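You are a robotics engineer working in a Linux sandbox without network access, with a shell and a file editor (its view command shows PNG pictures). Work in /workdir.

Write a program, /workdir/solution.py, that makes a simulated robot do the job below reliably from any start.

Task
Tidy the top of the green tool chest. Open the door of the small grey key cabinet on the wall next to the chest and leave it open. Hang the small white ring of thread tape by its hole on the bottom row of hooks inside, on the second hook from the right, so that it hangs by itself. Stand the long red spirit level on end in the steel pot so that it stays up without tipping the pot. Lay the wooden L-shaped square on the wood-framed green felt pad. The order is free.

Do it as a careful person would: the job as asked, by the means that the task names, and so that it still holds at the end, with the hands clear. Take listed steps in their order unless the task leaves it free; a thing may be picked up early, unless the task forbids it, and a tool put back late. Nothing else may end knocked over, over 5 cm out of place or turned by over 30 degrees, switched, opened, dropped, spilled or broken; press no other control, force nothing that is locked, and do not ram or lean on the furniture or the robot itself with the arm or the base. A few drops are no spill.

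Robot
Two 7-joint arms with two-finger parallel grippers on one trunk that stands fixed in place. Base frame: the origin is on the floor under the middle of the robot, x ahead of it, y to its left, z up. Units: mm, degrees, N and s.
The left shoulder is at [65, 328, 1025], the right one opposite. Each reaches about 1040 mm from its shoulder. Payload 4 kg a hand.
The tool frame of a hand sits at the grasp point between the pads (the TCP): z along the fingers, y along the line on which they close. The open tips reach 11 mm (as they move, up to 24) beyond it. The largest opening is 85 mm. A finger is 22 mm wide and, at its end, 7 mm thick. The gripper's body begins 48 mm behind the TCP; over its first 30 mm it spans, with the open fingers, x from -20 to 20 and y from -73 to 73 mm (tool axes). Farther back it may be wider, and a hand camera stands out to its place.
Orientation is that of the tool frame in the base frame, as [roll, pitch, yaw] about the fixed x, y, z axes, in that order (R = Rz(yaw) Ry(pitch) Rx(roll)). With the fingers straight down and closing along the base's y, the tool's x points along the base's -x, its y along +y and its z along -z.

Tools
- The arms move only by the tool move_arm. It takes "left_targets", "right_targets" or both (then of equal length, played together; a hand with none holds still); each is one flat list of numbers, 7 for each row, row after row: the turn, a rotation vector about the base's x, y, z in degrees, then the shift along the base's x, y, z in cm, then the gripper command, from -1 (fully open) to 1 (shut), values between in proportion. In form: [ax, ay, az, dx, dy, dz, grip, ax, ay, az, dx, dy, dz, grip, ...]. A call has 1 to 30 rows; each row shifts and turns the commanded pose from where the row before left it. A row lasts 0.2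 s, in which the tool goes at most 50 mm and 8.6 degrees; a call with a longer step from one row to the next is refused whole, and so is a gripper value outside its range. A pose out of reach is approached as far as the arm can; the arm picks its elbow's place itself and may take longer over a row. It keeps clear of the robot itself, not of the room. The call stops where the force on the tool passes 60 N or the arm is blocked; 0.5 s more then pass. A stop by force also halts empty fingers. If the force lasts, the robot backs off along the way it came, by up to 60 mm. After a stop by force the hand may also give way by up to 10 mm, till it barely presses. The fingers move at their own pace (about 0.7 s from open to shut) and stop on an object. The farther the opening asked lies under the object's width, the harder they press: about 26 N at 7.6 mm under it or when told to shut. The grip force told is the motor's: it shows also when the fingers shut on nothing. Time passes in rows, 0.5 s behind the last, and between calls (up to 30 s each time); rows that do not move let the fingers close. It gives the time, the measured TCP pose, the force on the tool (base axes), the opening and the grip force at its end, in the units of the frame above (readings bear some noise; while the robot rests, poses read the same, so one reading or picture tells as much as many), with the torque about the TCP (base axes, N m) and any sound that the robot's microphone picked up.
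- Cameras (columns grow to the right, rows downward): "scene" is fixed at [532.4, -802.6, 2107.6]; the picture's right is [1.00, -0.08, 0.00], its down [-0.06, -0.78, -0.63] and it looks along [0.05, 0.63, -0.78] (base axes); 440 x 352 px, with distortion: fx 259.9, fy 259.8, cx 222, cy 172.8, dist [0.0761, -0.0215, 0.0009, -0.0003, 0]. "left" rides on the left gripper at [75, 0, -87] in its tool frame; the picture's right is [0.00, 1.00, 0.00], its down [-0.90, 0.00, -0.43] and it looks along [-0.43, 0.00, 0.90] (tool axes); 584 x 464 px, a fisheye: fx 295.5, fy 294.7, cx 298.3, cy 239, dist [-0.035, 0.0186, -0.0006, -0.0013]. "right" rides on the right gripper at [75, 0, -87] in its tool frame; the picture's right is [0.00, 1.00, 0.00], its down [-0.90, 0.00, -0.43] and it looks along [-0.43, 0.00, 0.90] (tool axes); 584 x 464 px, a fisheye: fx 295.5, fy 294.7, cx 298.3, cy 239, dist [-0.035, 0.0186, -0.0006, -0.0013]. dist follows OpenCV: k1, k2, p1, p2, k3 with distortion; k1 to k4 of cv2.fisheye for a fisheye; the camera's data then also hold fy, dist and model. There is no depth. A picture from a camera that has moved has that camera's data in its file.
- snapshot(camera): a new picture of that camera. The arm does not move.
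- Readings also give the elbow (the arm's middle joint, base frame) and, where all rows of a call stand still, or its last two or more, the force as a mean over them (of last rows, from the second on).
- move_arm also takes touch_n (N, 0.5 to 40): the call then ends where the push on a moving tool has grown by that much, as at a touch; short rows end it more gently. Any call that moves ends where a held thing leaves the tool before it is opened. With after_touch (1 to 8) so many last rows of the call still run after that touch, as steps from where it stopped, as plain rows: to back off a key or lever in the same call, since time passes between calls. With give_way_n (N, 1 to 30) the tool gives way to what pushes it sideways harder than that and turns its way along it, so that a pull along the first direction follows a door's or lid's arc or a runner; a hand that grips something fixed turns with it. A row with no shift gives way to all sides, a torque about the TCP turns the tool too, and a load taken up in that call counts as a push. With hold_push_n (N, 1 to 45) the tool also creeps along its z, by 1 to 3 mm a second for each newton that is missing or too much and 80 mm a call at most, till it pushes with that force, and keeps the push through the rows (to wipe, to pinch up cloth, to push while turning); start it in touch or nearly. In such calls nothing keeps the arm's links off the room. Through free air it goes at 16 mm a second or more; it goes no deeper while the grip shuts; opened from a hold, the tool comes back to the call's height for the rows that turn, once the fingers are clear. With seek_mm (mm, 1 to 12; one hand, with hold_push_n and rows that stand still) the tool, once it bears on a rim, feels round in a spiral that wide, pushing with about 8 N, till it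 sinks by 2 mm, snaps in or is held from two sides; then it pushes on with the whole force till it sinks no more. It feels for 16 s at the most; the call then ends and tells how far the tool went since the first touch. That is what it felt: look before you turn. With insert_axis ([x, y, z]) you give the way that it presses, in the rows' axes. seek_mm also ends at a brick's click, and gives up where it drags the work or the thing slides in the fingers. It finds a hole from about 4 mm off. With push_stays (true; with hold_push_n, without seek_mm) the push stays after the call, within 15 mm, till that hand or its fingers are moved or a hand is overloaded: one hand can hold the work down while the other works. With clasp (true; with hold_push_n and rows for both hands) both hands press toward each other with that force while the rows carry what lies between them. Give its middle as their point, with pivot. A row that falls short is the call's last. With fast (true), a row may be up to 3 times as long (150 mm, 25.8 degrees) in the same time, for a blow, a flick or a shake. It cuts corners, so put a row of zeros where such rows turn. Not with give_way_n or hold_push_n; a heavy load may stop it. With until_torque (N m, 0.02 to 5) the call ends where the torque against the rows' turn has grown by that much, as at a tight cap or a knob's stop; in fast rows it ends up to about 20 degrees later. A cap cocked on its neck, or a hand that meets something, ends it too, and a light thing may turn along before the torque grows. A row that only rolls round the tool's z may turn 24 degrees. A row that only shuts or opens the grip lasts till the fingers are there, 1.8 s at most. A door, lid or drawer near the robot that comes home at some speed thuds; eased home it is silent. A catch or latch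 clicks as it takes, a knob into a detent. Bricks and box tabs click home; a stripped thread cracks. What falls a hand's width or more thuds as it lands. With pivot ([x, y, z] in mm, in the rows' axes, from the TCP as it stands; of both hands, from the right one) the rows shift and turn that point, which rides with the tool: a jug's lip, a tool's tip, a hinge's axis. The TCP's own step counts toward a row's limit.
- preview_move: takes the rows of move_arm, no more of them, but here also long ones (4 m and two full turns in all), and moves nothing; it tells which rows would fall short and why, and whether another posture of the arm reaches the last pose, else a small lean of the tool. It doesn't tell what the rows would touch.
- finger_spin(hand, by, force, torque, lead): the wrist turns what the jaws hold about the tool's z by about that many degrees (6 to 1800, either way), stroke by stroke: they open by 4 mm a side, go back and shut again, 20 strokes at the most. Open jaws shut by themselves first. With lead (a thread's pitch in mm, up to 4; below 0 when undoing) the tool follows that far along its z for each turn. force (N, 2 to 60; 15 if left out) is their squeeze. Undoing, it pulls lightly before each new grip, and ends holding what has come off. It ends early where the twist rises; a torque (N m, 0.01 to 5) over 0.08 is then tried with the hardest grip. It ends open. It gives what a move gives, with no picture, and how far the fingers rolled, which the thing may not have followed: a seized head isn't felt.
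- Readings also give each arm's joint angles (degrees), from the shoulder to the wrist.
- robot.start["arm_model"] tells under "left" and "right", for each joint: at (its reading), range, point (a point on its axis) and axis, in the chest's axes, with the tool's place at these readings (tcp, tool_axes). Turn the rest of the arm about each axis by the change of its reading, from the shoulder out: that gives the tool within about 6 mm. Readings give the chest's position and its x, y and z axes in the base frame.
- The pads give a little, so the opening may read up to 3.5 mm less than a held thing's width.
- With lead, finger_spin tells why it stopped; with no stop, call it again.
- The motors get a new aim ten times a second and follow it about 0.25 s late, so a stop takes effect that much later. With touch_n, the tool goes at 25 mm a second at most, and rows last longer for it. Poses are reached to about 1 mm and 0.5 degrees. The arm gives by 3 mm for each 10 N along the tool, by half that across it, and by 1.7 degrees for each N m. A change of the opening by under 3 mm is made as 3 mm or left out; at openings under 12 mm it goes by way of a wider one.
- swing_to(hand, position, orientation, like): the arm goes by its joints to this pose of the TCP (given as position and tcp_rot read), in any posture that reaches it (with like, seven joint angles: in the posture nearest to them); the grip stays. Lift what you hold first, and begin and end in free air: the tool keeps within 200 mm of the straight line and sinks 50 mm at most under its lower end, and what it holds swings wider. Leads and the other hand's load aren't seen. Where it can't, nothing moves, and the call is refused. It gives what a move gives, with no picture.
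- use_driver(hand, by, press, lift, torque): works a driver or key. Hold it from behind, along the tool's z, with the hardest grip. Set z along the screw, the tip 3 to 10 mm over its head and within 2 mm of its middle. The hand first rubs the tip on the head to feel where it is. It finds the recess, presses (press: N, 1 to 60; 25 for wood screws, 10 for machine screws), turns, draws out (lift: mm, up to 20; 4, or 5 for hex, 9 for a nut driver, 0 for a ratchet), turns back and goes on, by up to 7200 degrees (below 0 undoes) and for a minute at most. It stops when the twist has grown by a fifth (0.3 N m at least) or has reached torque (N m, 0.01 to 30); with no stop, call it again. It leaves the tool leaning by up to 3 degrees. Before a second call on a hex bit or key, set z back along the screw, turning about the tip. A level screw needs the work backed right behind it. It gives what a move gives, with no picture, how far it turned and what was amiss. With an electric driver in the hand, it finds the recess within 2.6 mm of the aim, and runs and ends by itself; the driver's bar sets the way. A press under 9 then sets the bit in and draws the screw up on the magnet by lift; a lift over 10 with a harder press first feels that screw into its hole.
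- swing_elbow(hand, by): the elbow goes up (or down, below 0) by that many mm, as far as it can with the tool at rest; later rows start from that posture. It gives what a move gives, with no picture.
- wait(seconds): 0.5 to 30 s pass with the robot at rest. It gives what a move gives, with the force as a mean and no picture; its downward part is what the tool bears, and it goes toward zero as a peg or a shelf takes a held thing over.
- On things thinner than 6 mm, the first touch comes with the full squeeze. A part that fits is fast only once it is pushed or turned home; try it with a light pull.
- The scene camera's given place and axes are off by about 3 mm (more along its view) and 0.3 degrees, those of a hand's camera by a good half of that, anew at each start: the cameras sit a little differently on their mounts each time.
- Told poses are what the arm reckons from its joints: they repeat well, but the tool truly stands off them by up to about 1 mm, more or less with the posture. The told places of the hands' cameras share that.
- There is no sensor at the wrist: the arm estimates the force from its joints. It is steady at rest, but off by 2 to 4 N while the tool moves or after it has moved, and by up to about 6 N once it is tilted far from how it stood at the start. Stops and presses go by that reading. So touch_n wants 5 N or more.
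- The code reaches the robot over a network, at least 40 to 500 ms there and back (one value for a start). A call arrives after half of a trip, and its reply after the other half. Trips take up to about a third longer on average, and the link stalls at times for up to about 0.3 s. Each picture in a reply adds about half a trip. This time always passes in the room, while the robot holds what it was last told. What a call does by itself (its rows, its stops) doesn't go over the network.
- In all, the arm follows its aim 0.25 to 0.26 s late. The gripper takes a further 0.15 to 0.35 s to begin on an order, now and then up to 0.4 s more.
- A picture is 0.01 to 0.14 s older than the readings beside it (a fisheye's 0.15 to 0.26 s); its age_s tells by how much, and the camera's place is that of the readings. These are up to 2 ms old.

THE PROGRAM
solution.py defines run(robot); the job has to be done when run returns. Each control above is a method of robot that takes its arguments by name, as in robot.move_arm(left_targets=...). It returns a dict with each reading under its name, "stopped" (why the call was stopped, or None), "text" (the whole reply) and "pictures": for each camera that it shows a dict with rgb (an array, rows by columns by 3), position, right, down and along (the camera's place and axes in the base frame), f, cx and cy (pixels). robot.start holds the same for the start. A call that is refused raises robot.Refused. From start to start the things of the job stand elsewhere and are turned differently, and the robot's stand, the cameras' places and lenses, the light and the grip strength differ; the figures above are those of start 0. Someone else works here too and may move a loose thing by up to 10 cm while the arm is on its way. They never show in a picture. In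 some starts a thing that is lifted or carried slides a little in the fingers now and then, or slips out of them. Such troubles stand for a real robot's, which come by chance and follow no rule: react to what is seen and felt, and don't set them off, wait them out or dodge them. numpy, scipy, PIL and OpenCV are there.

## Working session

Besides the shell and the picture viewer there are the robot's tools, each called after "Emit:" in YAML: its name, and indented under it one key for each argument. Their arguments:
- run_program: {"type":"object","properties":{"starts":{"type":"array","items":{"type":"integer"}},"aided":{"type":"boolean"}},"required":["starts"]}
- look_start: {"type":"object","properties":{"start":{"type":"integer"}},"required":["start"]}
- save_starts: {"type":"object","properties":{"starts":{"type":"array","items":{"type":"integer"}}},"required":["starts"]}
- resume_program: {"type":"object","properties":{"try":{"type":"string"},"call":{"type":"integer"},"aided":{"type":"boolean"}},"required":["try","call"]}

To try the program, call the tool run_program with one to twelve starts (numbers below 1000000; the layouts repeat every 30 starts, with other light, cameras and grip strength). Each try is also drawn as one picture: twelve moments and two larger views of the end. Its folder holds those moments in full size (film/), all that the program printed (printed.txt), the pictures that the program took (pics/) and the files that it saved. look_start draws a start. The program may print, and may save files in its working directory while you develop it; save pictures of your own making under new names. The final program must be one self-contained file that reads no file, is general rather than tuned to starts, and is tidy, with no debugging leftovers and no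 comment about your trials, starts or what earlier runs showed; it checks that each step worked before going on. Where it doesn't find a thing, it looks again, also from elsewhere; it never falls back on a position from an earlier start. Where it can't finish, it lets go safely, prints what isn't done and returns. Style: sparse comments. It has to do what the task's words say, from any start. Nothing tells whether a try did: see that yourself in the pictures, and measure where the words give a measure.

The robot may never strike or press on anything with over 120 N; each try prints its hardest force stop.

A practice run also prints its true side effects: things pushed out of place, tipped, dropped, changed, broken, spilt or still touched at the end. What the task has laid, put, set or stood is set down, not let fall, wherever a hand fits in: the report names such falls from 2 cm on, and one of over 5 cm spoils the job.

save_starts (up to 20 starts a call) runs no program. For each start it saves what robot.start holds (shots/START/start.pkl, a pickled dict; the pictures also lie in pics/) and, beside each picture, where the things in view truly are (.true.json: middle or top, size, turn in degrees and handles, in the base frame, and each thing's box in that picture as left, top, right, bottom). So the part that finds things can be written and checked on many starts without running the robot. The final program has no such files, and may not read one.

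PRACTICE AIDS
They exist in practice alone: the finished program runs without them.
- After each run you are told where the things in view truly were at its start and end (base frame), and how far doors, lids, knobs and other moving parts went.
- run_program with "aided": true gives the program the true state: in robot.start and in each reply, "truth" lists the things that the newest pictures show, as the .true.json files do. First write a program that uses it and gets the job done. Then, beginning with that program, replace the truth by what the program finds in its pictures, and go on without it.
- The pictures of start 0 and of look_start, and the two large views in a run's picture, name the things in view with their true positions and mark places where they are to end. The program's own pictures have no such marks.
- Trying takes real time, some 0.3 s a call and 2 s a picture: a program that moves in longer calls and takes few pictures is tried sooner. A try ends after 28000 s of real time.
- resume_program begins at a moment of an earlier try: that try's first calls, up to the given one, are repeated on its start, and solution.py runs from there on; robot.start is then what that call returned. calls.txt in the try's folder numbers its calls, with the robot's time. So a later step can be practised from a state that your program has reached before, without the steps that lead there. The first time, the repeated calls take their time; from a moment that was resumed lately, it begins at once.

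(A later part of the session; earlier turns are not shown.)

```bash
cd /workdir && cat src/d_shapes.py src/e_sight.py
```

```text
# How an edge looks: a step down to the outside, a step either way, a bright line, a line of either shade.
STEP, SEAM, RIDGE, WIRE = range(4)


def circle(radius, count, centre=(0, 0)):
    a = np.linspace(0, 2 * np.pi, count, endpoint=False)
    return np.column_stack([np.cos(a), np.sin(a)]) * radius + centre


def rectangle(x, y):
    return np.array([(x[0], y[0]), (x[1], y[0]), (x[1], y[1]), (x[0], y[1])], float)


def edge(p, q, face, other_face, out, kind, spacing):
    """Samples of a straight edge: place, direction, the normals of its two faces, its outward side, its kind."""
    p, q = np.array(p, float), np.array(q, float)
    n = max(1, round(np.linalg.norm(q - p) / spacing))
    return [np.array([p + (q - p) * (k + 0.5) / n, unit(q - p), face, other_face, out, (kind, 0, 0)]) for k in range(n)]


def sides(outline):
    outline = np.array(outline, float)
    ahead = np.roll(outline, -1, 0)
    normals = np.cross(np.pad(unit(ahead - outline), ((0, 0), (0, 1))), UP)
    return zip(outline, ahead, normals, np.roll(normals, 1, 0))


def prism(outline, low, high, spacing=6, kind=STEP):
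    rows = []
    for p, q, side, before in sides(outline):
        rows += edge((*p, high), (*q, high), UP, side, side + UP, kind, spacing)
        rows += edge((*p, low), (*q, low), -UP, side, side - UP, kind, spacing)
        rows += edge((*p, low), (*p, high), before, side, before + side, kind, spacing)
    return rows


def mark(outline, z, up=1, spacing=6, kind=STEP):
    """The outline of a darker patch on a face."""
    return [row for p, q, side, _ in sides(outline)
            for row in edge((*p, z), (*q, z), up * UP, 0 * UP, -side, kind, spacing)]


class Shape:
    """The edges of a body as they show in one colour channel, and the boxes that fill it."""

    def __init__(self, edges, boxes, channel="light", contrast=12):
        self.edges, self.boxes, self.channel, self.contrast = np.array(edges), boxes, channel, contrast

    def solids(self, T):
        return [Solid(T, *box) for box in self.boxes]

    def showing(self, T, view, solids):
        """Places, directions, outward sides and kinds of the edges that stand out in the view."""
        points, vectors = apply(T, self.edges[:, 0]), self.edges[:, 1:5] @ T[:3, :3].T
        facing = (vectors[:, 1:3] * unit(view.eye - points)[:, None]).sum(2) > 0.02
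        keep = facing[:, 0] != facing[:, 1]
        keep[keep] = view.sees(points[keep], solids)
        for solid in self.solids(T):
            keep[keep] = ~solid.blocks(view.eye, points[keep], -0.8)
        return points[keep], vectors[keep, 0], vectors[keep, 3], self.edges[keep, 5, 0].astype(int)


def rail_edges(z):
    """A rail at this height with its row of wire hooks."""
    front = np.array([-1.0, 0, 0])
    rows = [row for side in (1, -1)
            for row in edge((68.5, -20, z + 10 * side), (68.5, -278, z + 10 * side), front, 0 * front, side * UP, SEAM, 8)]
    for y in HOOKS:
        wire = [(x, y, z + dz) for x, dz in HOOK_WIRE]
        for p, q in zip(wire, wire[1:]):
            rows += edge(p, q, front, 0 * front, (0, 1, 0), WIRE, 1.5)
    return rows


def finger_edges(side):
    """The light strip along an open finger, and the far edges of its pad."""
    x, y = np.eye(3)[:2] * [[1], [side]]
    inner, outer, pad = side * 43.9, side * 49.05, side * 42.5
    lines = [((11, inner, -25), (11, inner, 10), -y, STEP, 1.5), ((11, outer, -25), (11, outer, 3), y, STEP, 1.5),
             ((11, inner + side, -26.5), (11, outer - side, -26.5), -UP, STEP, 0.6),
             ((8, pad, 11), (-8, pad, 11), UP, SEAM, 1.5), ((-10.9, pad, 8), (-10.9, pad, -23), -x, SEAM, 1.5)]
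    return [row for p, q, out, kind, spacing in lines for row in edge(p, q, x, 0 * x, out, kind, spacing)]


FINGERS = Shape(finger_edges(1) + finger_edges(-1), [], contrast=6)
TAPE = Shape(prism(circle(27, 48), -8, 8, 4) + mark(circle(12, 28), 8) + mark(circle(12, 28), -8, -1),
             [((0, 0), (0, 0), (-8, 8), 27)])
SQUARE = Shape(prism([(-60, -60), (60, -60), (60, -30), (-30, -30), (-30, 60), (-60, 60)], -9, 9, 4),
               [((-60, 60), (-60, -30), (-9, 9)), ((-60, -30), (-60, 60), (-9, 9))])
PAD = Shape(prism(rectangle((-90, 90), (-65, 65)), -9, 9, 8) + mark(rectangle((-81.5, 81.5), (-56.5, 56.5)), 9, 1, 8),
            [((-90, 90), (-65, 65), (-9, 9))])
POT = Shape(mark(circle(33.7, 60), 65, kind=RIDGE), [((0, 0), (0, 0), (-65, 65), 35)], contrast=6)
# The level's x runs along it, its y toward the notch of its middle vial, its z through its thickness.
LEVEL = Shape(prism([(-217, -26), (217, -26), (217, 26), (25, 26), (25, 0), (-25, 0), (-25, 26), (-217, 26)], -11, 11, 5),
              [((-225, -25), (-26, 26), (-11, 11)), ((25, 225), (-26, 26), (-11, 11)), ((-25, 25), (-26, 0), (-11, 11))],
              "red", 10)
# The chest's origin is the middle of its mat; its y points out of its drawer side.
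CHEST = Shape([row for row in prism(rectangle((-341, 341), (-229, 229)), -150, 10, 15) if row[0, 2] > -150]
              + prism(rectangle((-334, 334), (-222, 222))[::-1], 0, 10, 15),
              [((-341, 341), (-229, 229), (-900, 0)), ((-341, 341), (-229, -222), (0, 10)), ((-341, 341), (222, 229), (0, 10)),
               ((-341, -334), (-229, 229), (0, 10)), ((334, 341), (-229, 229), (0, 10))], "green", 8)
# The key cabinet's origin is the middle of its hinge; its x points into the wall, its y to the left.
RAILS = (-83, 27, 138)
HOOKS = -44.4 - 52.3 * np.arange(5)
HOOK_WIRE = [(64, -2), (64, -11), (61.5, -17), (56, -19.5), (49.5, -18), (43.5, -12)]
TARGET_HOOK = 3
KNOB = np.array([-25, -252.5, -36])
KNOB_BOX = ((-34, 0), (-272, -233), (-55, -17))
LOCK_BOX = ((-14, 0), (-265, -240), (68, 96))
LEAF_BOX = ((0, 16), (-295.5, 0), (-176, 179.3))
CASE_BOX = ((19, 80), (-298, 2), (-178, 181))
CASE_WALLS = [((19, 80), (-12, 1), (-180, 180)), ((19, 80), (-299, -286), (-180, 180)),
              ((19, 80), (-299, 1), (-180, -167)), ((19, 80), (-299, 1), (167, 180))]
LEAF = Shape(prism(rectangle(*LEAF_BOX[:2]), *LEAF_BOX[2], 8, SEAM), [LEAF_BOX], contrast=5)
SHUT_CABINET = Shape([row for box in (LEAF_BOX, CASE_BOX) for row in prism(rectangle(*box[:2]), *box[2], 8) if row[0, 0] < 79],
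                     [LEAF_BOX, CASE_BOX], "dark", 5)
HOOK_RAILS = Shape([row for z in RAILS for row in rail_edges(z)], CASE_WALLS, contrast=5)
# What stands round the chest, in its frame: three walls, the floor with its bins, lockers, the first aid cabinet.
SURROUNDINGS = [((471, 900), (-700, 2500), (-960, 2000)), ((-3000, 900), (-700, -241), (-960, 2000)),
                ((-3000, 900), (1340, 1800), (-960, 2000)), ((-3000, 900), (-700, 2500), (-1400, -320)),
                ((-2500, -497), (-300, 250), (-960, 850)), ((327, 471), (697, 1064), (278, 762)),
                ((286, 340), (718, 775), (420, 630))]
CHEST_HANDLES = [((-341, 341), (0, 262), (-900, -15)), ((-402, 0), (-200, 200), (-200, -15))]
CABINET_FROM_CHEST = (391, 559, 520)


class Fit(namedtuple("Fit", "pose share count")):
    """A pose, the share of the edge samples in view that were found at it, and their number."""

    @property
    def merit(self):
        return self.share * self.count


def find_edges(shape, T, view, solids, span):
    """For each edge sample in view: its place, its normal in the picture, and how far off along that it shows."""
    points, along, out, kinds = shape.showing(T, view, solids)
    if not len(points):
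        return points, np.zeros((0, 2)), np.zeros(0), np.zeros(0, bool)
    uv = view.project(points)
    along = unit(view.project(points + 0.2 * along) - uv + 1e-9)
    normals = along[:, ::-1] * [1, -1]
    normals *= np.where(((view.project(points + 0.2 * out) - uv) * normals).sum(1) < 0, -1, 1)[:, None]
    scale = view.focal[0] / np.linalg.norm(points - view.eye, axis=1)
    reach = np.maximum(span * scale, 2.5)
    offsets = np.arange(-np.ceil(reach.max()), np.ceil(reach.max()) + 0.1, 0.5)
    lines = uv[:, None] + offsets[:, None] * normals[:, None]

    def profile(shift):
        at = lines + (np.reshape(shift, (-1, 1)) * normals)[:, None]
        return sum(sample(view.channels[shape.channel], at + s * along[:, None]) for s in (-1.2, 1.2)) / 2

    wide = np.where(kinds < RIDGE, 1.3, np.maximum(2.2, 2.5 * scale))
    inner, outer = profile(-wide), profile(wide)
    step, ridge = inner - outer, profile(0) - (inner + outer) / 2
    response = np.choose(kinds[:, None], [step, np.abs(step), ridge - np.abs(step) / 3, np.abs(ridge)])
    peaks = (response == ndimage.maximum_filter1d(response, 3)) & (np.abs(offsets) < reach[:, None])
    best = np.argmax(peaks * response * np.exp(-(offsets / reach[:, None]) ** 2), 1).clip(1, len(offsets) - 2)
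    a, b, c = (response[np.arange(len(best)), best + k] for k in (-1, 0, 1))
    found = offsets[best] + np.clip(0.25 * (c - a) / np.maximum(2 * b - a - c, 1e-6), -0.5, 0.5)
    return points, normals, found, (b > shape.contrast) & (b >= np.maximum(a, c))


def fit(shape, T, views, freedom, solids=(), axes=np.eye(3), spans=(12, 8, 5, 3, 2)):
    """Lays the shape's edges on those in the pictures.

    `freedom` tells how far it may plausibly shift along and turn about the axes.
    """
    first, freedom, change = T, np.array(freedom, float), np.zeros(6)
    share = count = 0
    for span in spans:
        slopes, errors, clear, slack = [], [], [], []
        for view in views:
            points, normals, found, strong = find_edges(shape, T, view, solids, span)
            moves = [np.broadcast_to(a, points.shape) for a in axes.T]
            moves += [np.cross(a, points - T[:3, 3]) * np.pi / 180 for a in axes.T]
            shifts = view.project(points + 0.1 * np.array(moves)) - view.project(points)
            slopes.append(10 * (shifts * normals).sum(2).T * freedom)
            errors.append(found)
            clear.append(strong)
            slack.append(0.6 + 0.3 * span * view.focal[0] / np.linalg.norm(points - view.eye, axis=1))
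        slopes, errors, clear, slack = (np.concatenate(v) for v in (slopes, errors, clear, slack))
        if clear.sum() < 8:
            return Fit(first, 0.0, 0)
        step = np.zeros(6)
        for widen in (4, 2, 1, 1):
            weights = clear / (1 + ((errors - slopes @ step) / (widen * slack)) ** 2) ** 2 / 4
            step = np.linalg.solve(slopes.T * weights @ slopes + np.eye(6), slopes.T * weights @ errors - change)
        change += step
        shift, rotation = (change * freedom).reshape(2, 3) @ axes.T
        T = pose(Rotation.from_rotvec(rotation, degrees=True).as_matrix() @ first[:3, :3], first[:3, 3] + shift)
        count = int((clear & (np.abs(errors - slopes @ step) < 1.3 * slack)).sum())
        share = count / len(errors)
    return Fit(T, share, count)


def grid_points(frame, x, y, z, cell):
    gx, gy = np.meshgrid(np.arange(*x, cell), np.arange(*y, cell))
    return apply(frame, np.stack([gx, gy, np.full(gx.shape, z)], -1))


def plan_view(views, points, solids, likeness):
    """How much each point of a plane looks like something, with colours told relative to the darker ground."""
    total, count = np.zeros(points.shape[:2]), np.zeros(points.shape[:2])
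    for view in views:
        seen = view.sees(points, solids)
        if seen.sum() > 50:
            uv = view.project(points)
            rgb = np.array([sample(view.rgb[..., k], uv) for k in range(3)])
            total += seen * likeness(*rgb / (np.percentile(rgb[1, seen], 35) + 1))
            count += seen
    return total / np.maximum(count, 1)


def best_matches(image, stamp, yaws, cell, keep):
    """The best (x, y, yaw) for a stamp of weighted points, in mm from the image's corner."""
    size = int(np.linalg.norm(stamp[:, :2], axis=1).max() / cell) + 3
    scores = []
    for yaw in yaws:
        kernel = np.zeros((2 * size + 1, 2 * size + 1), np.float32)
        u, v = np.round(stamp[:, :2] @ turn(UP, yaw)[:2, :2].T / cell + size).astype(int).T
        np.add.at(kernel, (v, u), stamp[:, 2])
        scores.append(cv2.filter2D(image.astype(np.float32), -1, cv2.GaussianBlur(kernel, None, 0.7),
                                   borderType=cv2.BORDER_CONSTANT))
    best, which = np.max(scores, 0), np.argmax(scores, 0)
    v, u = np.nonzero(best == ndimage.maximum_filter(best, 9))
    order = np.argsort(-best[v, u])[:keep]
    return [(u[k] * cell, v[k] * cell, yaws[which[v[k], u[k]]]) for k in order]


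def top_stamp(shape, R, reach):
    """A stamp for the edges of the face that is uppermost when the shape is turned by R, and that face's height."""
    points, _, a, b, out = np.moveaxis(shape.edges[:, :5] @ R.T, 1, 0)
    height = points[:, 2].max()
    top = (points[:, 2] > height - 0.1) & (np.maximum(a[:, 2], b[:, 2]) > 0.9)
    points, out, line = points[top, :2], reach * unit(out[top, :2]), shape.edges[top, 5, 0] >= RIDGE
    stamp = np.vstack([np.column_stack([points - out, np.where(line, -0.5, 1)]), np.column_stack([points, line]),
                       np.column_stack([points + out, np.where(line, -0.5, -1)])])
    return stamp / [1, 1, top.sum()], height


def bright(r, g, b):
    return ramp(g, 1.5, 3.2)


def white(r, g, b):
    return bright(r, g, b) * ramp((r - b) / (r + b + 0.1), 0.11, 0.06)


def wood(r, g, b):
    return bright(r, g, b) * ramp((r - b) / (r + b + 0.3), 0.03, 0.07) * (1 - red(r, g, b))


def red(r, g, b):
    return ramp((r - g) / (r + g + 0.3), 0.17, 0.3)


def steel_line(r, g, b):
    return ramp(ndimage.white_tophat(b, 4) / (b + 0.3), 0.08, 0.25)


def green_or_lit(r, g, b):
    return ramp((g - r) / (r + g + 0.25), 0.03, 0.15) + 0.2 * ramp(g, 0.45, 1.0)


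def hand_solids(tcp, width):
    """The parts of a gripper that its own camera sees."""
    tip, half = finger_reach(width), width / 2
    boxes = [((-12, 12), (half - 0.5, half + 9), (tip - 40, tip + 1)), ((-15, 15), (half - 2, half + 30), (tip - 62, tip - 35))]
    boxes += [((-20, 20), (y - 11, y + 11), (z - 11, z + 9))
              for y, z in np.linspace((half + 6, tip - 46), (14, -80), 5)]
    return [Solid(tcp, x, sorted(side * np.array(y)), z) for x, y, z in boxes for side in (1, -1)] \
        + [Solid(tcp, (-36, 36), (-45, 45), (-140, -72)), Solid(tcp, (-20, 20), (-22, 22), (-80, -54))]


def ball_solids(balls):
    return [Solid(pose(p=ball[:3]), (0, 0), (0, 0), (-0.8 * ball[3], 0.8 * ball[3]), 0.85 * ball[3]) for ball in balls]


def find_chest(views):
    """The pose of the chest's top, by its green rim round a dark mat, and whether it is beyond doubt."""
    corner = pose(p=(-300, -1500, MAT))
    image = plan_view(views, grid_points(corner, (0, 1900), (0, 3000), 6, 10), (), green_or_lit)
    rim = np.array([row[0] for row in mark(rectangle((-338, 338), (-226, 226)), 1, 1, 10)])
    inside = grid_points(np.eye(4), (-310, 311), (-200, 201), -1, 20).reshape(-1, 3)
    stamp = np.vstack([rim / [1, 1, len(rim)], inside / [1, 1, len(inside) / 2]])
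    found = []
    for x, y, yaw in best_matches(image, stamp, np.arange(0, 180, 3), 10, 6):
        T = corner @ flat_pose(x, y, 0, yaw)
        if T[:2, 1] @ T[:2, 3] > 0:
            T = T @ flat_pose(0, 0, 0, 180)
        fits = [fit(CHEST, T, [view], (30, 30, 0, 0, 0, 5), spans=(25, 15, 10, 6, 4)) for view in views]
        found.append((sum(f.merit for f in fits), max(fits, key=lambda f: f.merit).pose))
    merit, best = max(found, key=lambda f: f[0])
    rival = max([m for m, T in found if not close(T, best, 60, 10)], default=0)
    return best, merit > max(110, 1.5 * rival)


def find_on_chest(thing, chest, views, solids):
    """The best fit of a thing that lies anywhere on the chest's mat."""
    best = Fit(None, 0.0, 0)
    for R in thing.rests:
        stamp, height = top_stamp(thing.shape, R, 4)
        points = grid_points(chest, (-380, 380), (-270, 270), 2 * height, 2.5)
        image = plan_view(views, points, solids, thing.likeness)
        for x, y, yaw in best_matches(image, stamp, thing.yaws, 2.5, 5):
            T = chest @ flat_pose(x - 380, y - 270, height, yaw) @ pose(R)
            found = fit(thing.shape, T, views, (20, 20, 1, 0, 0, 10 * (len(thing.yaws) > 1)), solids)
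            best = max(best, found, key=lambda f: f.merit)
    return best


def find_clutter(chest, views, solids):
    """Low boxes round whatever else lies on the mat."""
    points = grid_points(chest, (-320, 320), (-208, 208), 15, 4)
    image = plan_view(views, points, solids, bright)
    for solid in solids:
        image[solid.distance(points) < 16] = 0
    mask = cv2.morphologyEx((image > 0.5).astype(np.uint8), cv2.MORPH_OPEN, np.ones((3, 3), np.uint8))
    boxes = []
    for contour in cv2.findContours(mask, cv2.RETR_EXTERNAL, cv2.CHAIN_APPROX_SIMPLE)[0]:
        (x, y), (w, h), yaw = cv2.minAreaRect(contour)
        if cv2.contourArea(contour) > 25:
            boxes.append(Solid(chest @ flat_pose(4 * x - 320, 4 * y - 208, 0, yaw),
                               (-2 * w - 4, 2 * w + 4), (-2 * h - 4, 2 * h + 4), (0, 32)))
    return boxes
```

```bash
cd /workdir && cat src/f_scene.py src/g_handling.py
```

```text
class Thing:
    """A loose thing: how it looks, where it is, and how it sits in the hand while it is held."""

    def __init__(self, name, shape, likeness, yaws, least, balls=(), rests=(np.eye(3),)):
        self.name, self.shape, self.likeness, self.yaws, self.least = name, shape, likeness, yaws, least
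        self.balls, self.rests = np.array(balls, float), rests
        self.pose = self.grip = self.grasp = self.rest = None
        self.placed = False

    def balls_at(self, T):
        return np.column_stack([apply(T, self.balls[:, :3]), self.balls[:, 3]])

    def accepts(self, found):
        return found.share > 0.66 and found.count >= self.least


def loose_things():
    legs = [(a, -45, 0, 17) for a in np.linspace(-48, 48, 7)] + [(-45, a, 0, 17) for a in np.linspace(-30, 48, 6)]
    return [Thing("level", LEVEL, red, np.arange(0, 180, 2), 45,
                  [(x, y, 0, 15) for x in np.linspace(-213, 213, 19) for y in (-14, 14)],
                  [turn([1, 0, 0], a) for a in (90, 0, 180, 270)]),
            Thing("pot", POT, steel_line, [0], 28),
            Thing("pad", PAD, wood, np.arange(0, 180, 4), 55),
            Thing("square", SQUARE, wood, np.arange(0, 360, 5), 60, legs),
            Thing("tape", TAPE, white, [0], 35, [(x, y, 0, 10) for x, y in circle(18.5, 10)])]


class Scene(Mover):
    """Keeps track of the chest, the key cabinet and the loose things by looking at them."""

    def __init__(self, robot):
        super().__init__(robot)
        self.things = loose_things()
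        self.level, self.pot, self.pad, self.square, self.tape = self.things
        self.chest = self.cabinet = self.door = None
        for arm in self.arms:
            view = View(robot.start["pictures"][arm.name])
            found = fit(FINGERS, arm.tcp, [view], (5, 5, 5, 0, 0, 0), axes=arm.tcp[:3, :3], spans=(7, 5, 3, 2, 1, 1))
            if found.share > 0.5:
                arm.lens_error = apply(inv(arm.tcp), found.pose[:3, 3])

    def view(self, picture, arm=None):
        view = View(picture, self.solids["trunk"])
        for each in self.arms:
            balls = each.balls(loaded=False)
            view.blockers += ball_solids(balls[:len(LINKS) - 2] if each is arm else balls)
        if arm:
            view.blockers += hand_solids(arm.tcp, arm.opening)
            view.eye -= arm.tcp[:3, :3] @ arm.lens_error
        return view

    def picture(self, arm):
        self.read(self.robot.wait(seconds=0.5))
        return self.view(self.robot.snapshot(camera=arm.name)["pictures"][arm.name], arm)

    def hiding(self, *but):
        """The solids of the things, which may hide others."""
        return [solid for thing in self.things if thing.pose is not None and thing not in but
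                for solid in thing.shape.solids(thing.pose)]

    def put(self, thing, T):
        thing.pose = T
        self.solids[thing.name] = [] if T is None or thing.grip is not None else thing.shape.solids(T)

    def set_chest(self, T):
        self.chest = T
        body, *rim = CHEST.solids(T)
        self.solids["mat"] = [body]
        self.solids["chest"] = rim + [Solid(T, *box) for box in CHEST_HANDLES]
        self.solids["room"] = [Solid(T, *box) for box in SURROUNDINGS]
        self.set_cabinet(T @ pose(p=CABINET_FROM_CHEST))

    def set_cabinet(self, T):
        self.cabinet = T
        hooks = [Solid(T, (41, 69), (y - 2, y + 2), (z - 21, z + 2)) for z in RAILS for y in HOOKS]
        self.solids["hook"] = [hooks.pop(TARGET_HOOK)]
        self.solids["case"] = hooks + [Solid(T, *box) for box in CASE_WALLS + [((68, 80), (-298, 0), (-178, 180))]]
        self.work_zones = [Solid(T, (-360, 80), (-450, 110), (-280, 300)),
                           Solid(self.chest, (-400, 470), (-240, 380), (-100, 700))]
        self.set_door(self.door)

    def leaf_pose(self, angle):
        return self.cabinet @ flat_pose(0, 0, 0, -angle)

    def door_solids(self, angle):
        T = self.leaf_pose(angle)
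        return {"leaf": LEAF.solids(T) + [Solid(T, *LOCK_BOX)], "knob": [Solid(T, *KNOB_BOX)]}

    def set_door(self, angle):
        self.door = angle
        self.solids.update(self.door_solids(angle or 0))
        self.solids["door doubt"] = [Solid(self.cabinet, (-70, 80), (-330, 30), (-210, 210))] if angle is None else []

    def plan_look(self, target, eyes, arms=None, above=14, rolls=(0, 35, -35, 75, -75), wanted=None):
        """A plan to bring a free hand's camera to one of the (place, cost) with a clear view of the target."""
        wanted = np.atleast_2d(target if wanted is None else wanted)
        strokes = []
        for arm in arms or [arm for arm in self.arms if not arm.load]:
            space = self.present_space(arm)
            walls = self.solids["leaf"] + self.solids["room"]
            if space.other is not None:
                walls = walls + ball_solids(self.other(arm).balls(loaded=False))
            for eye, cost in eyes:
                if any(solid.blocks(eye, wanted, 10).any() for solid in walls):
                    continue
                for roll in rolls:
                    R = tool_axes(target - eye, UP) @ turn(UP, roll) @ turn([0, 1, 0], CAMERA_PITCH - above)
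                    T = pose(R, eye - R @ CAMERA)
                    strokes.append(Stroke(arm, T, [(T, space)], cost + abs(roll) / 5 + 15 * arm.settled))
        return best_strokes(strokes)

    def look(self, target, eyes, **options):
        """The view from one of the eyes, or None if no hand gets there."""
        plan = self.plan_look(target, eyes, **options)
        return plan and self.picture(self.travel(plan))

    def chest_views(self):
        """One view after another of the chest's top, from its middle, from either end and from closer by."""
        for x, y, reach in ((0, 0, 500), (200, 60, 380), (-190, 60, 380), (170, -90, 330), (-170, -90, 330), (0, 110, 330)):
            eyes = [(apply(self.chest, (x + dx, y + dy, reach + dz)), (abs(dx) + dy - 130) / 12 + abs(dz) / 8)
                    for dx in (0, -90, 90) for dy in (130, 220, 320) for dz in (0, -70)]
            view = self.look(apply(self.chest, (x, y, 0)), eyes, above=17)
            if view:
                yield view

    def survey(self):
        pictures = self.robot.start["pictures"]
        views = [self.view(pictures["scene"])] + [self.view(pictures[arm.name], arm) for arm in self.arms]
        chest, sure = find_chest(views)
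        for arm in sorted(self.arms, key=lambda a: np.linalg.norm(a.tcp[:3, 3] - chest[:3, 3])):
            if not sure:
                self.move(arm, pose(turn([0, 1, 0], -35) @ arm.tcp[:3, :3], arm.tcp[:3, 3] + [0, 0, 130]))
                views.append(self.picture(arm))
                chest, sure = find_chest(views)
        if not sure:
            raise Trouble("the tool chest was not found")
        self.set_chest(chest)
        self.solids["clutter"] = [Solid(chest, (-345, 345), (-235, 235), (0, 140))]
        views = []
        for view in self.chest_views():
            views.append(view)
            self.set_chest(fit(CHEST, self.chest, views, (15, 15, 0, 0, 0, 2), self.hiding(), spans=(25, 15, 8, 5, 3)).pose)
            for thing in self.things:
                self.search(thing, views)
            if all(thing.pose is not None for thing in self.things):
                break
        self.solids["clutter"] = find_clutter(self.chest, views, self.hiding())

    def search(self, thing, views):
        if thing.pose is None:
            found = find_on_chest(thing, self.chest, views, self.hiding())
            if thing.accepts(found):
                self.put(thing, found.pose)
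        return thing.pose is not None

    def update(self, view):
        """Follows the things that lie on the mat; gives those that the view shows for sure."""
        shown = []
        for thing in self.things:
            if thing.placed or thing.grip is not None:
                continue
            if thing.pose is not None:
                others = self.hiding(thing)
                found = fit(thing.shape, thing.pose, [view], (10, 10, 0.5, 0, 0, 5 * (len(thing.yaws) > 1)), others)
                if thing.accepts(found) or found.share > 0.85 and found.count > thing.least / 2:
                    self.put(thing, found.pose)
                    shown.append(thing)
                if found.share > 0.5 or len(thing.shape.showing(thing.pose, view, others)[0]) < thing.least:
                    continue
                thing.pose = None
            if self.search(thing, [view]):
                shown.append(thing)
        return shown

    def locate(self, *things):
        """Looks for those of the things whose place isn't known."""
        views = []
        spots = self.chest_views()
        while missing := [thing for thing in things if thing.pose is None]:
            views.append(next(spots, None))
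            if views[-1] is None:
                raise Trouble(f"the {missing[0].name} was not found")
            self.update(views[-1])
            for thing in missing:
                self.search(thing, views)

    def cabinet_views(self):
        """One view after another of the key cabinet's front."""
        for y, z in ((-170, 20), (-260, -60), (-90, 90)):
            eyes = [(apply(self.cabinet, (x, y + dy, z + dz)), abs(x + 370) / 10 + abs(dy) / 8 + abs(dz) / 10)
                    for x in (-370, -440, -310) for dy in (0, -70, 70) for dz in (0, -80)]
            view = self.look(apply(self.cabinet, (-15, -150, 0)), eyes, above=15)
            if view:
                yield view

    def find_cabinet(self):
        views = []
        for view in self.cabinet_views():
            views.append(view)
            found = max((fit(SHUT_CABINET, self.cabinet @ pose(p=(0, y, z)), views, (12, 20, 20, 0, 0, 0.4),
                             axes=self.cabinet[:3, :3], spans=(25, 15, 8, 5, 3, 2))
                         for y in range(-120, 121, 40) for z in (-40, 0, 40)), key=lambda f: f.merit)
            if found.share > 0.5 and found.count > 50:
                self.door = 0
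                return self.set_cabinet(found.pose)
        raise Trouble("the key cabinet was not found")

    def measure_door(self, view):
        """The door's angle as the view shows it, or None."""
        fits = []
        for angle in range(0, 110, 3):
            _, _, offsets, strong = find_edges(LEAF, self.leaf_pose(angle), view, self.solids["room"], 8)
            fits.append((strong * np.exp(-(offsets / 4) ** 2)).sum() ** 2 / (len(strong) + 1))
        T = self.leaf_pose(3 * int(np.argmax(fits)))
        found = fit(LEAF, T, [view], (1, 1, 1, 0, 0, 5), spans=(10, 6, 4, 3))
        if found.share > 0.55 and found.count > 35:
            return -gap(self.cabinet, found.pose)[1][2]
        return None

    def measure_hooks(self, view):
        found = fit(HOOK_RAILS, self.cabinet, [view], (4, 4, 3, 0, 0, 0.3), self.hiding() + self.solids["leaf"],
                    self.cabinet[:3, :3], (7, 5, 3, 2, 1.5, 1))
        good = found.share > 0.55 and found.count > 60
        if good:
            self.set_cabinet(found.pose)
        return good


# A way to hold a thing: its pose in the tool frame, a sideways lean of the hand, and the width gripped.
Grasp = namedtuple("Grasp", "grip lean width cost")


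def grasp_at(T, point, heading, tilt, width, cost, lean=0):
    """A grasp, down to the mat, of the thing at T; the fingers tilt toward the heading and close across it."""
    R = turn(UP, heading) @ turn([0, 1, 0], -tilt) @ np.diag([1.0, -1, -1])
    side = -1 if tilt < 0 else 1
    corner = R @ [-11 * side, 0, finger_reach(width)]
    lowest = np.r_[point[:2], MAT + 2] - turn(UP, heading)[:, 0] * side * 11 * (1 - abs(tilt) / 45)
    return Grasp(inv(pose(R, lowest - corner)) @ T, lean, width, cost)


def heading_of(direction):
    return np.degrees(np.arctan2(direction[1], direction[0]))


def clear_width(grasp):
    return min(grasp.width + 32, OPEN)


class Handler(Scene):
    """Picks things up and sets them down."""

    def read(self, reply):
        stopped = super().read(reply)
        for arm in self.arms:
            if arm.load and arm.opening < arm.load.grasp.width - 9:
                thing = self.unload(arm)
                self.put(thing, None)
                raise Trouble(f"the {thing.name} slipped out of the fingers")
        return stopped

    def unload(self, arm):
        thing, arm.load = arm.load, None
        thing.grip = None
        self.put(thing, thing.pose)
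        return thing

    def pick_stroke(self, arm, thing, grasp):
        T = thing.pose @ inv(grasp.grip)
        T = pose(turn(np.cross(T[:3, 1], UP), grasp.lean) @ T[:3, :3], T[:3, 3] + UP * abs(grasp.lean) / 4)
        opened = self.space(arm, clear_width(grasp), touch=["mat"])
        load = thing.balls_at(inv(T) @ thing.pose) - [0, 0, 0, 3]
        shut = self.space(arm, grasp.width, load, ["mat"], **{thing.name: []})
        above = shifted(T, 75 * unit(UP - T[:3, 2]))
        return Stroke(arm, above, [(T, opened), (shifted(T, 20 * UP), shut), (above, shut)], grasp.cost, grasp=grasp)

    def plan_pick(self, thing, groups, onward):
        """The pick that, together with the best onward stroke, costs least. A group's grasps share their sequel."""
        picks = [best_strokes([self.pick_stroke(arm, thing, grasp) for grasp in group])
                 for arm in self.arms if not arm.load for group in groups]
        best, least = None, np.inf
        for pick in sorted(filter(None, picks), key=lambda plan: plan.cost):
            if pick.cost + 25 > least:
                break
            grasp = pick.stroke.grasp
            solids, self.solids = self.solids, {**self.solids, thing.name: []}
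            sequel = best_strokes(onward(pick.stroke.arm, grasp.grip, grasp.width), pick.last, CARRY_COST)
            self.solids = solids
            total = pick.cost + (sequel.cost if sequel else 1e4)
            if total < least:
                best, least = pick, total
        if not best:
            raise Trouble(f"no hand reaches the {thing.name}")
        return best

    def confirm(self, view, thing, mm):
        """Looks whether the thing still lies where it was last seen."""
        before = thing.pose
        if thing not in self.update(view):
            thing.pose = None
            raise Trouble(f"the {thing.name} is no longer where it was")
        if not close(before, thing.pose, mm, 10):
            raise Trouble(f"the {thing.name} has moved")

    def take(self, thing, grasps, onward):
        """The arm that holds the thing, after picking it up if need be."""
        if thing.grip is not None:
            return next(arm for arm in self.arms if arm.load is thing)
        self.locate(thing)
        plan = self.plan_pick(thing, grasps(), onward)
        arm, grasp = plan.stroke.arm, plan.stroke.grasp
        self.grip(arm, clear_width(grasp))
        self.travel(plan)
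        self.confirm(self.picture(arm), thing, 20)
        above, at, lifted, _ = self.pick_stroke(arm, thing, grasp).check()
        try:
            self.move(arm, above)
            self.move(arm, at, touch_n=10)
            self.confirm(self.picture(arm), thing, 6)
            self.grip(arm, 0)
            if abs(arm.opening - grasp.width + 1.5) > 5:
                raise Trouble(f"the fingers missed the {thing.name}")
        except Trouble:
            self.grip(arm, clear_width(grasp))
            self.follow(arm, above)
            raise
        arm.load, thing.grasp, thing.grip = thing, grasp, grasp.grip
        thing.rest = pose(thing.pose[:3, :3], (0, 0, thing.pose[2, 3]))
        self.put(thing, thing.pose)
        self.move(arm, lifted, above, mm=10)
        self.measure_grip(arm, self.picture(arm))
        return arm

    def measure_grip(self, arm, view):
        """Finds how the load sits in the fingers, between which it can slide and swivel."""
        thing = arm.load

        def attempt(shift, swivel):
            T = arm.tcp @ pose(turn([0, 1, 0], swivel), shift) @ thing.grip
            return fit(thing.shape, T, [view], (6, 0, 6, 0, 6, 0), axes=arm.tcp[:3, :3], spans=(8, 5, 3, 2, 1.5))

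        found = attempt((0, 0, 0), 0)
        if found.share < 0.7:
            found = max([found] + [attempt((x, 0, z), swivel) for x in (-14, 0, 14) for z in (-10, 0, 10)
                                   for swivel in (-20, -7, 7, 20)], key=lambda f: f.merit)
        if found.share < 0.45 or found.count < 20:
            raise Trouble(f"the {thing.name} can't be made out in the hand")
        thing.pose, thing.grip = found.pose, inv(arm.tcp) @ found.pose

    def carry(self, arm, onward):
        """Takes the load to the beginning of the best onward stroke."""
        thing = arm.load
        plan = best_strokes(onward(arm, thing.grip, thing.grasp.width), weight=CARRY_COST)
        if not plan:
            self.set_aside(arm)
            raise Trouble(f"the {thing.name} has to be taken another way")
        self.travel(plan)
        return plan.stroke

    def place_stroke(self, arm, thing, grip, width, T, reach, touch, cost=0.0, **notes):
        """Comes down with the thing from `reach` away to T, lets go and draws back."""
        at = T @ inv(grip)
        loaded = self.space(arm, width, thing.balls_at(grip), touch)
        opened = self.space(arm, min(width + 32, OPEN), touch=touch)
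        back = unit(UP - at[:3, 2])
        return Stroke(arm, shifted(at, reach * back),
                      [(shifted(at, 25 * UP), loaded), (at, loaded), (shifted(at, reach * back), opened)], cost, **notes)

    def lower(self, arm, at):
        """Goes down until the load bears, which is expected at the given pose."""
        if arm.tcp[2, 3] > at[2, 3] + 8:
            self.move(arm, shifted(at, 6 * UP), touch_n=9)
        for _ in range(3):
            touched = self.follow(arm, shifted(at, -10 * UP), mm=1, touch_n=5)
            if arm.tcp[2, 3] < at[2, 3] + 3:
                break
        if not touched or not close(arm.tcp, at, 9):
            raise Trouble(f"the {arm.load.name} did not come to bear")

    def release(self, arm, back, width=None):
        thing = self.unload(arm)
        self.grip(arm, width or clear_width(thing.grasp))
        self.move(arm, back, mm=12)

    def set_aside(self, arm):
        """Puts the load down on a free part of the mat."""
        thing = arm.load
        others = [solid for name, group in self.solids.items() if name != "mat" for solid in group]
        strokes = []
        for x, y in grid_points(self.chest, (-240, 241), (-120, 161), 0, 40).reshape(-1, 3)[:, :2]:
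            for yaw in range(0, 360, 30):
                T = flat_pose(x, y, 0, yaw) @ thing.rest
                balls = thing.balls_at(T)
                room = spare(balls[None, :, :3], balls[:, 3], others)[0]
                if room > 8:
                    strokes.append(self.place_stroke(arm, thing, thing.grip, thing.grasp.width, T, 80, ["mat"],
                                                     max(40 - room, 0) + self.rng.uniform(0, 40)))
        plan = best_strokes(strokes)
        if not plan:
            raise Trouble(f"there is no room to put the {thing.name} down")
        self.travel(plan)
        _, above, at, back = plan.stroke.check()
        self.move(arm, above)
        self.lower(arm, at)
        self.release(arm, back)
```

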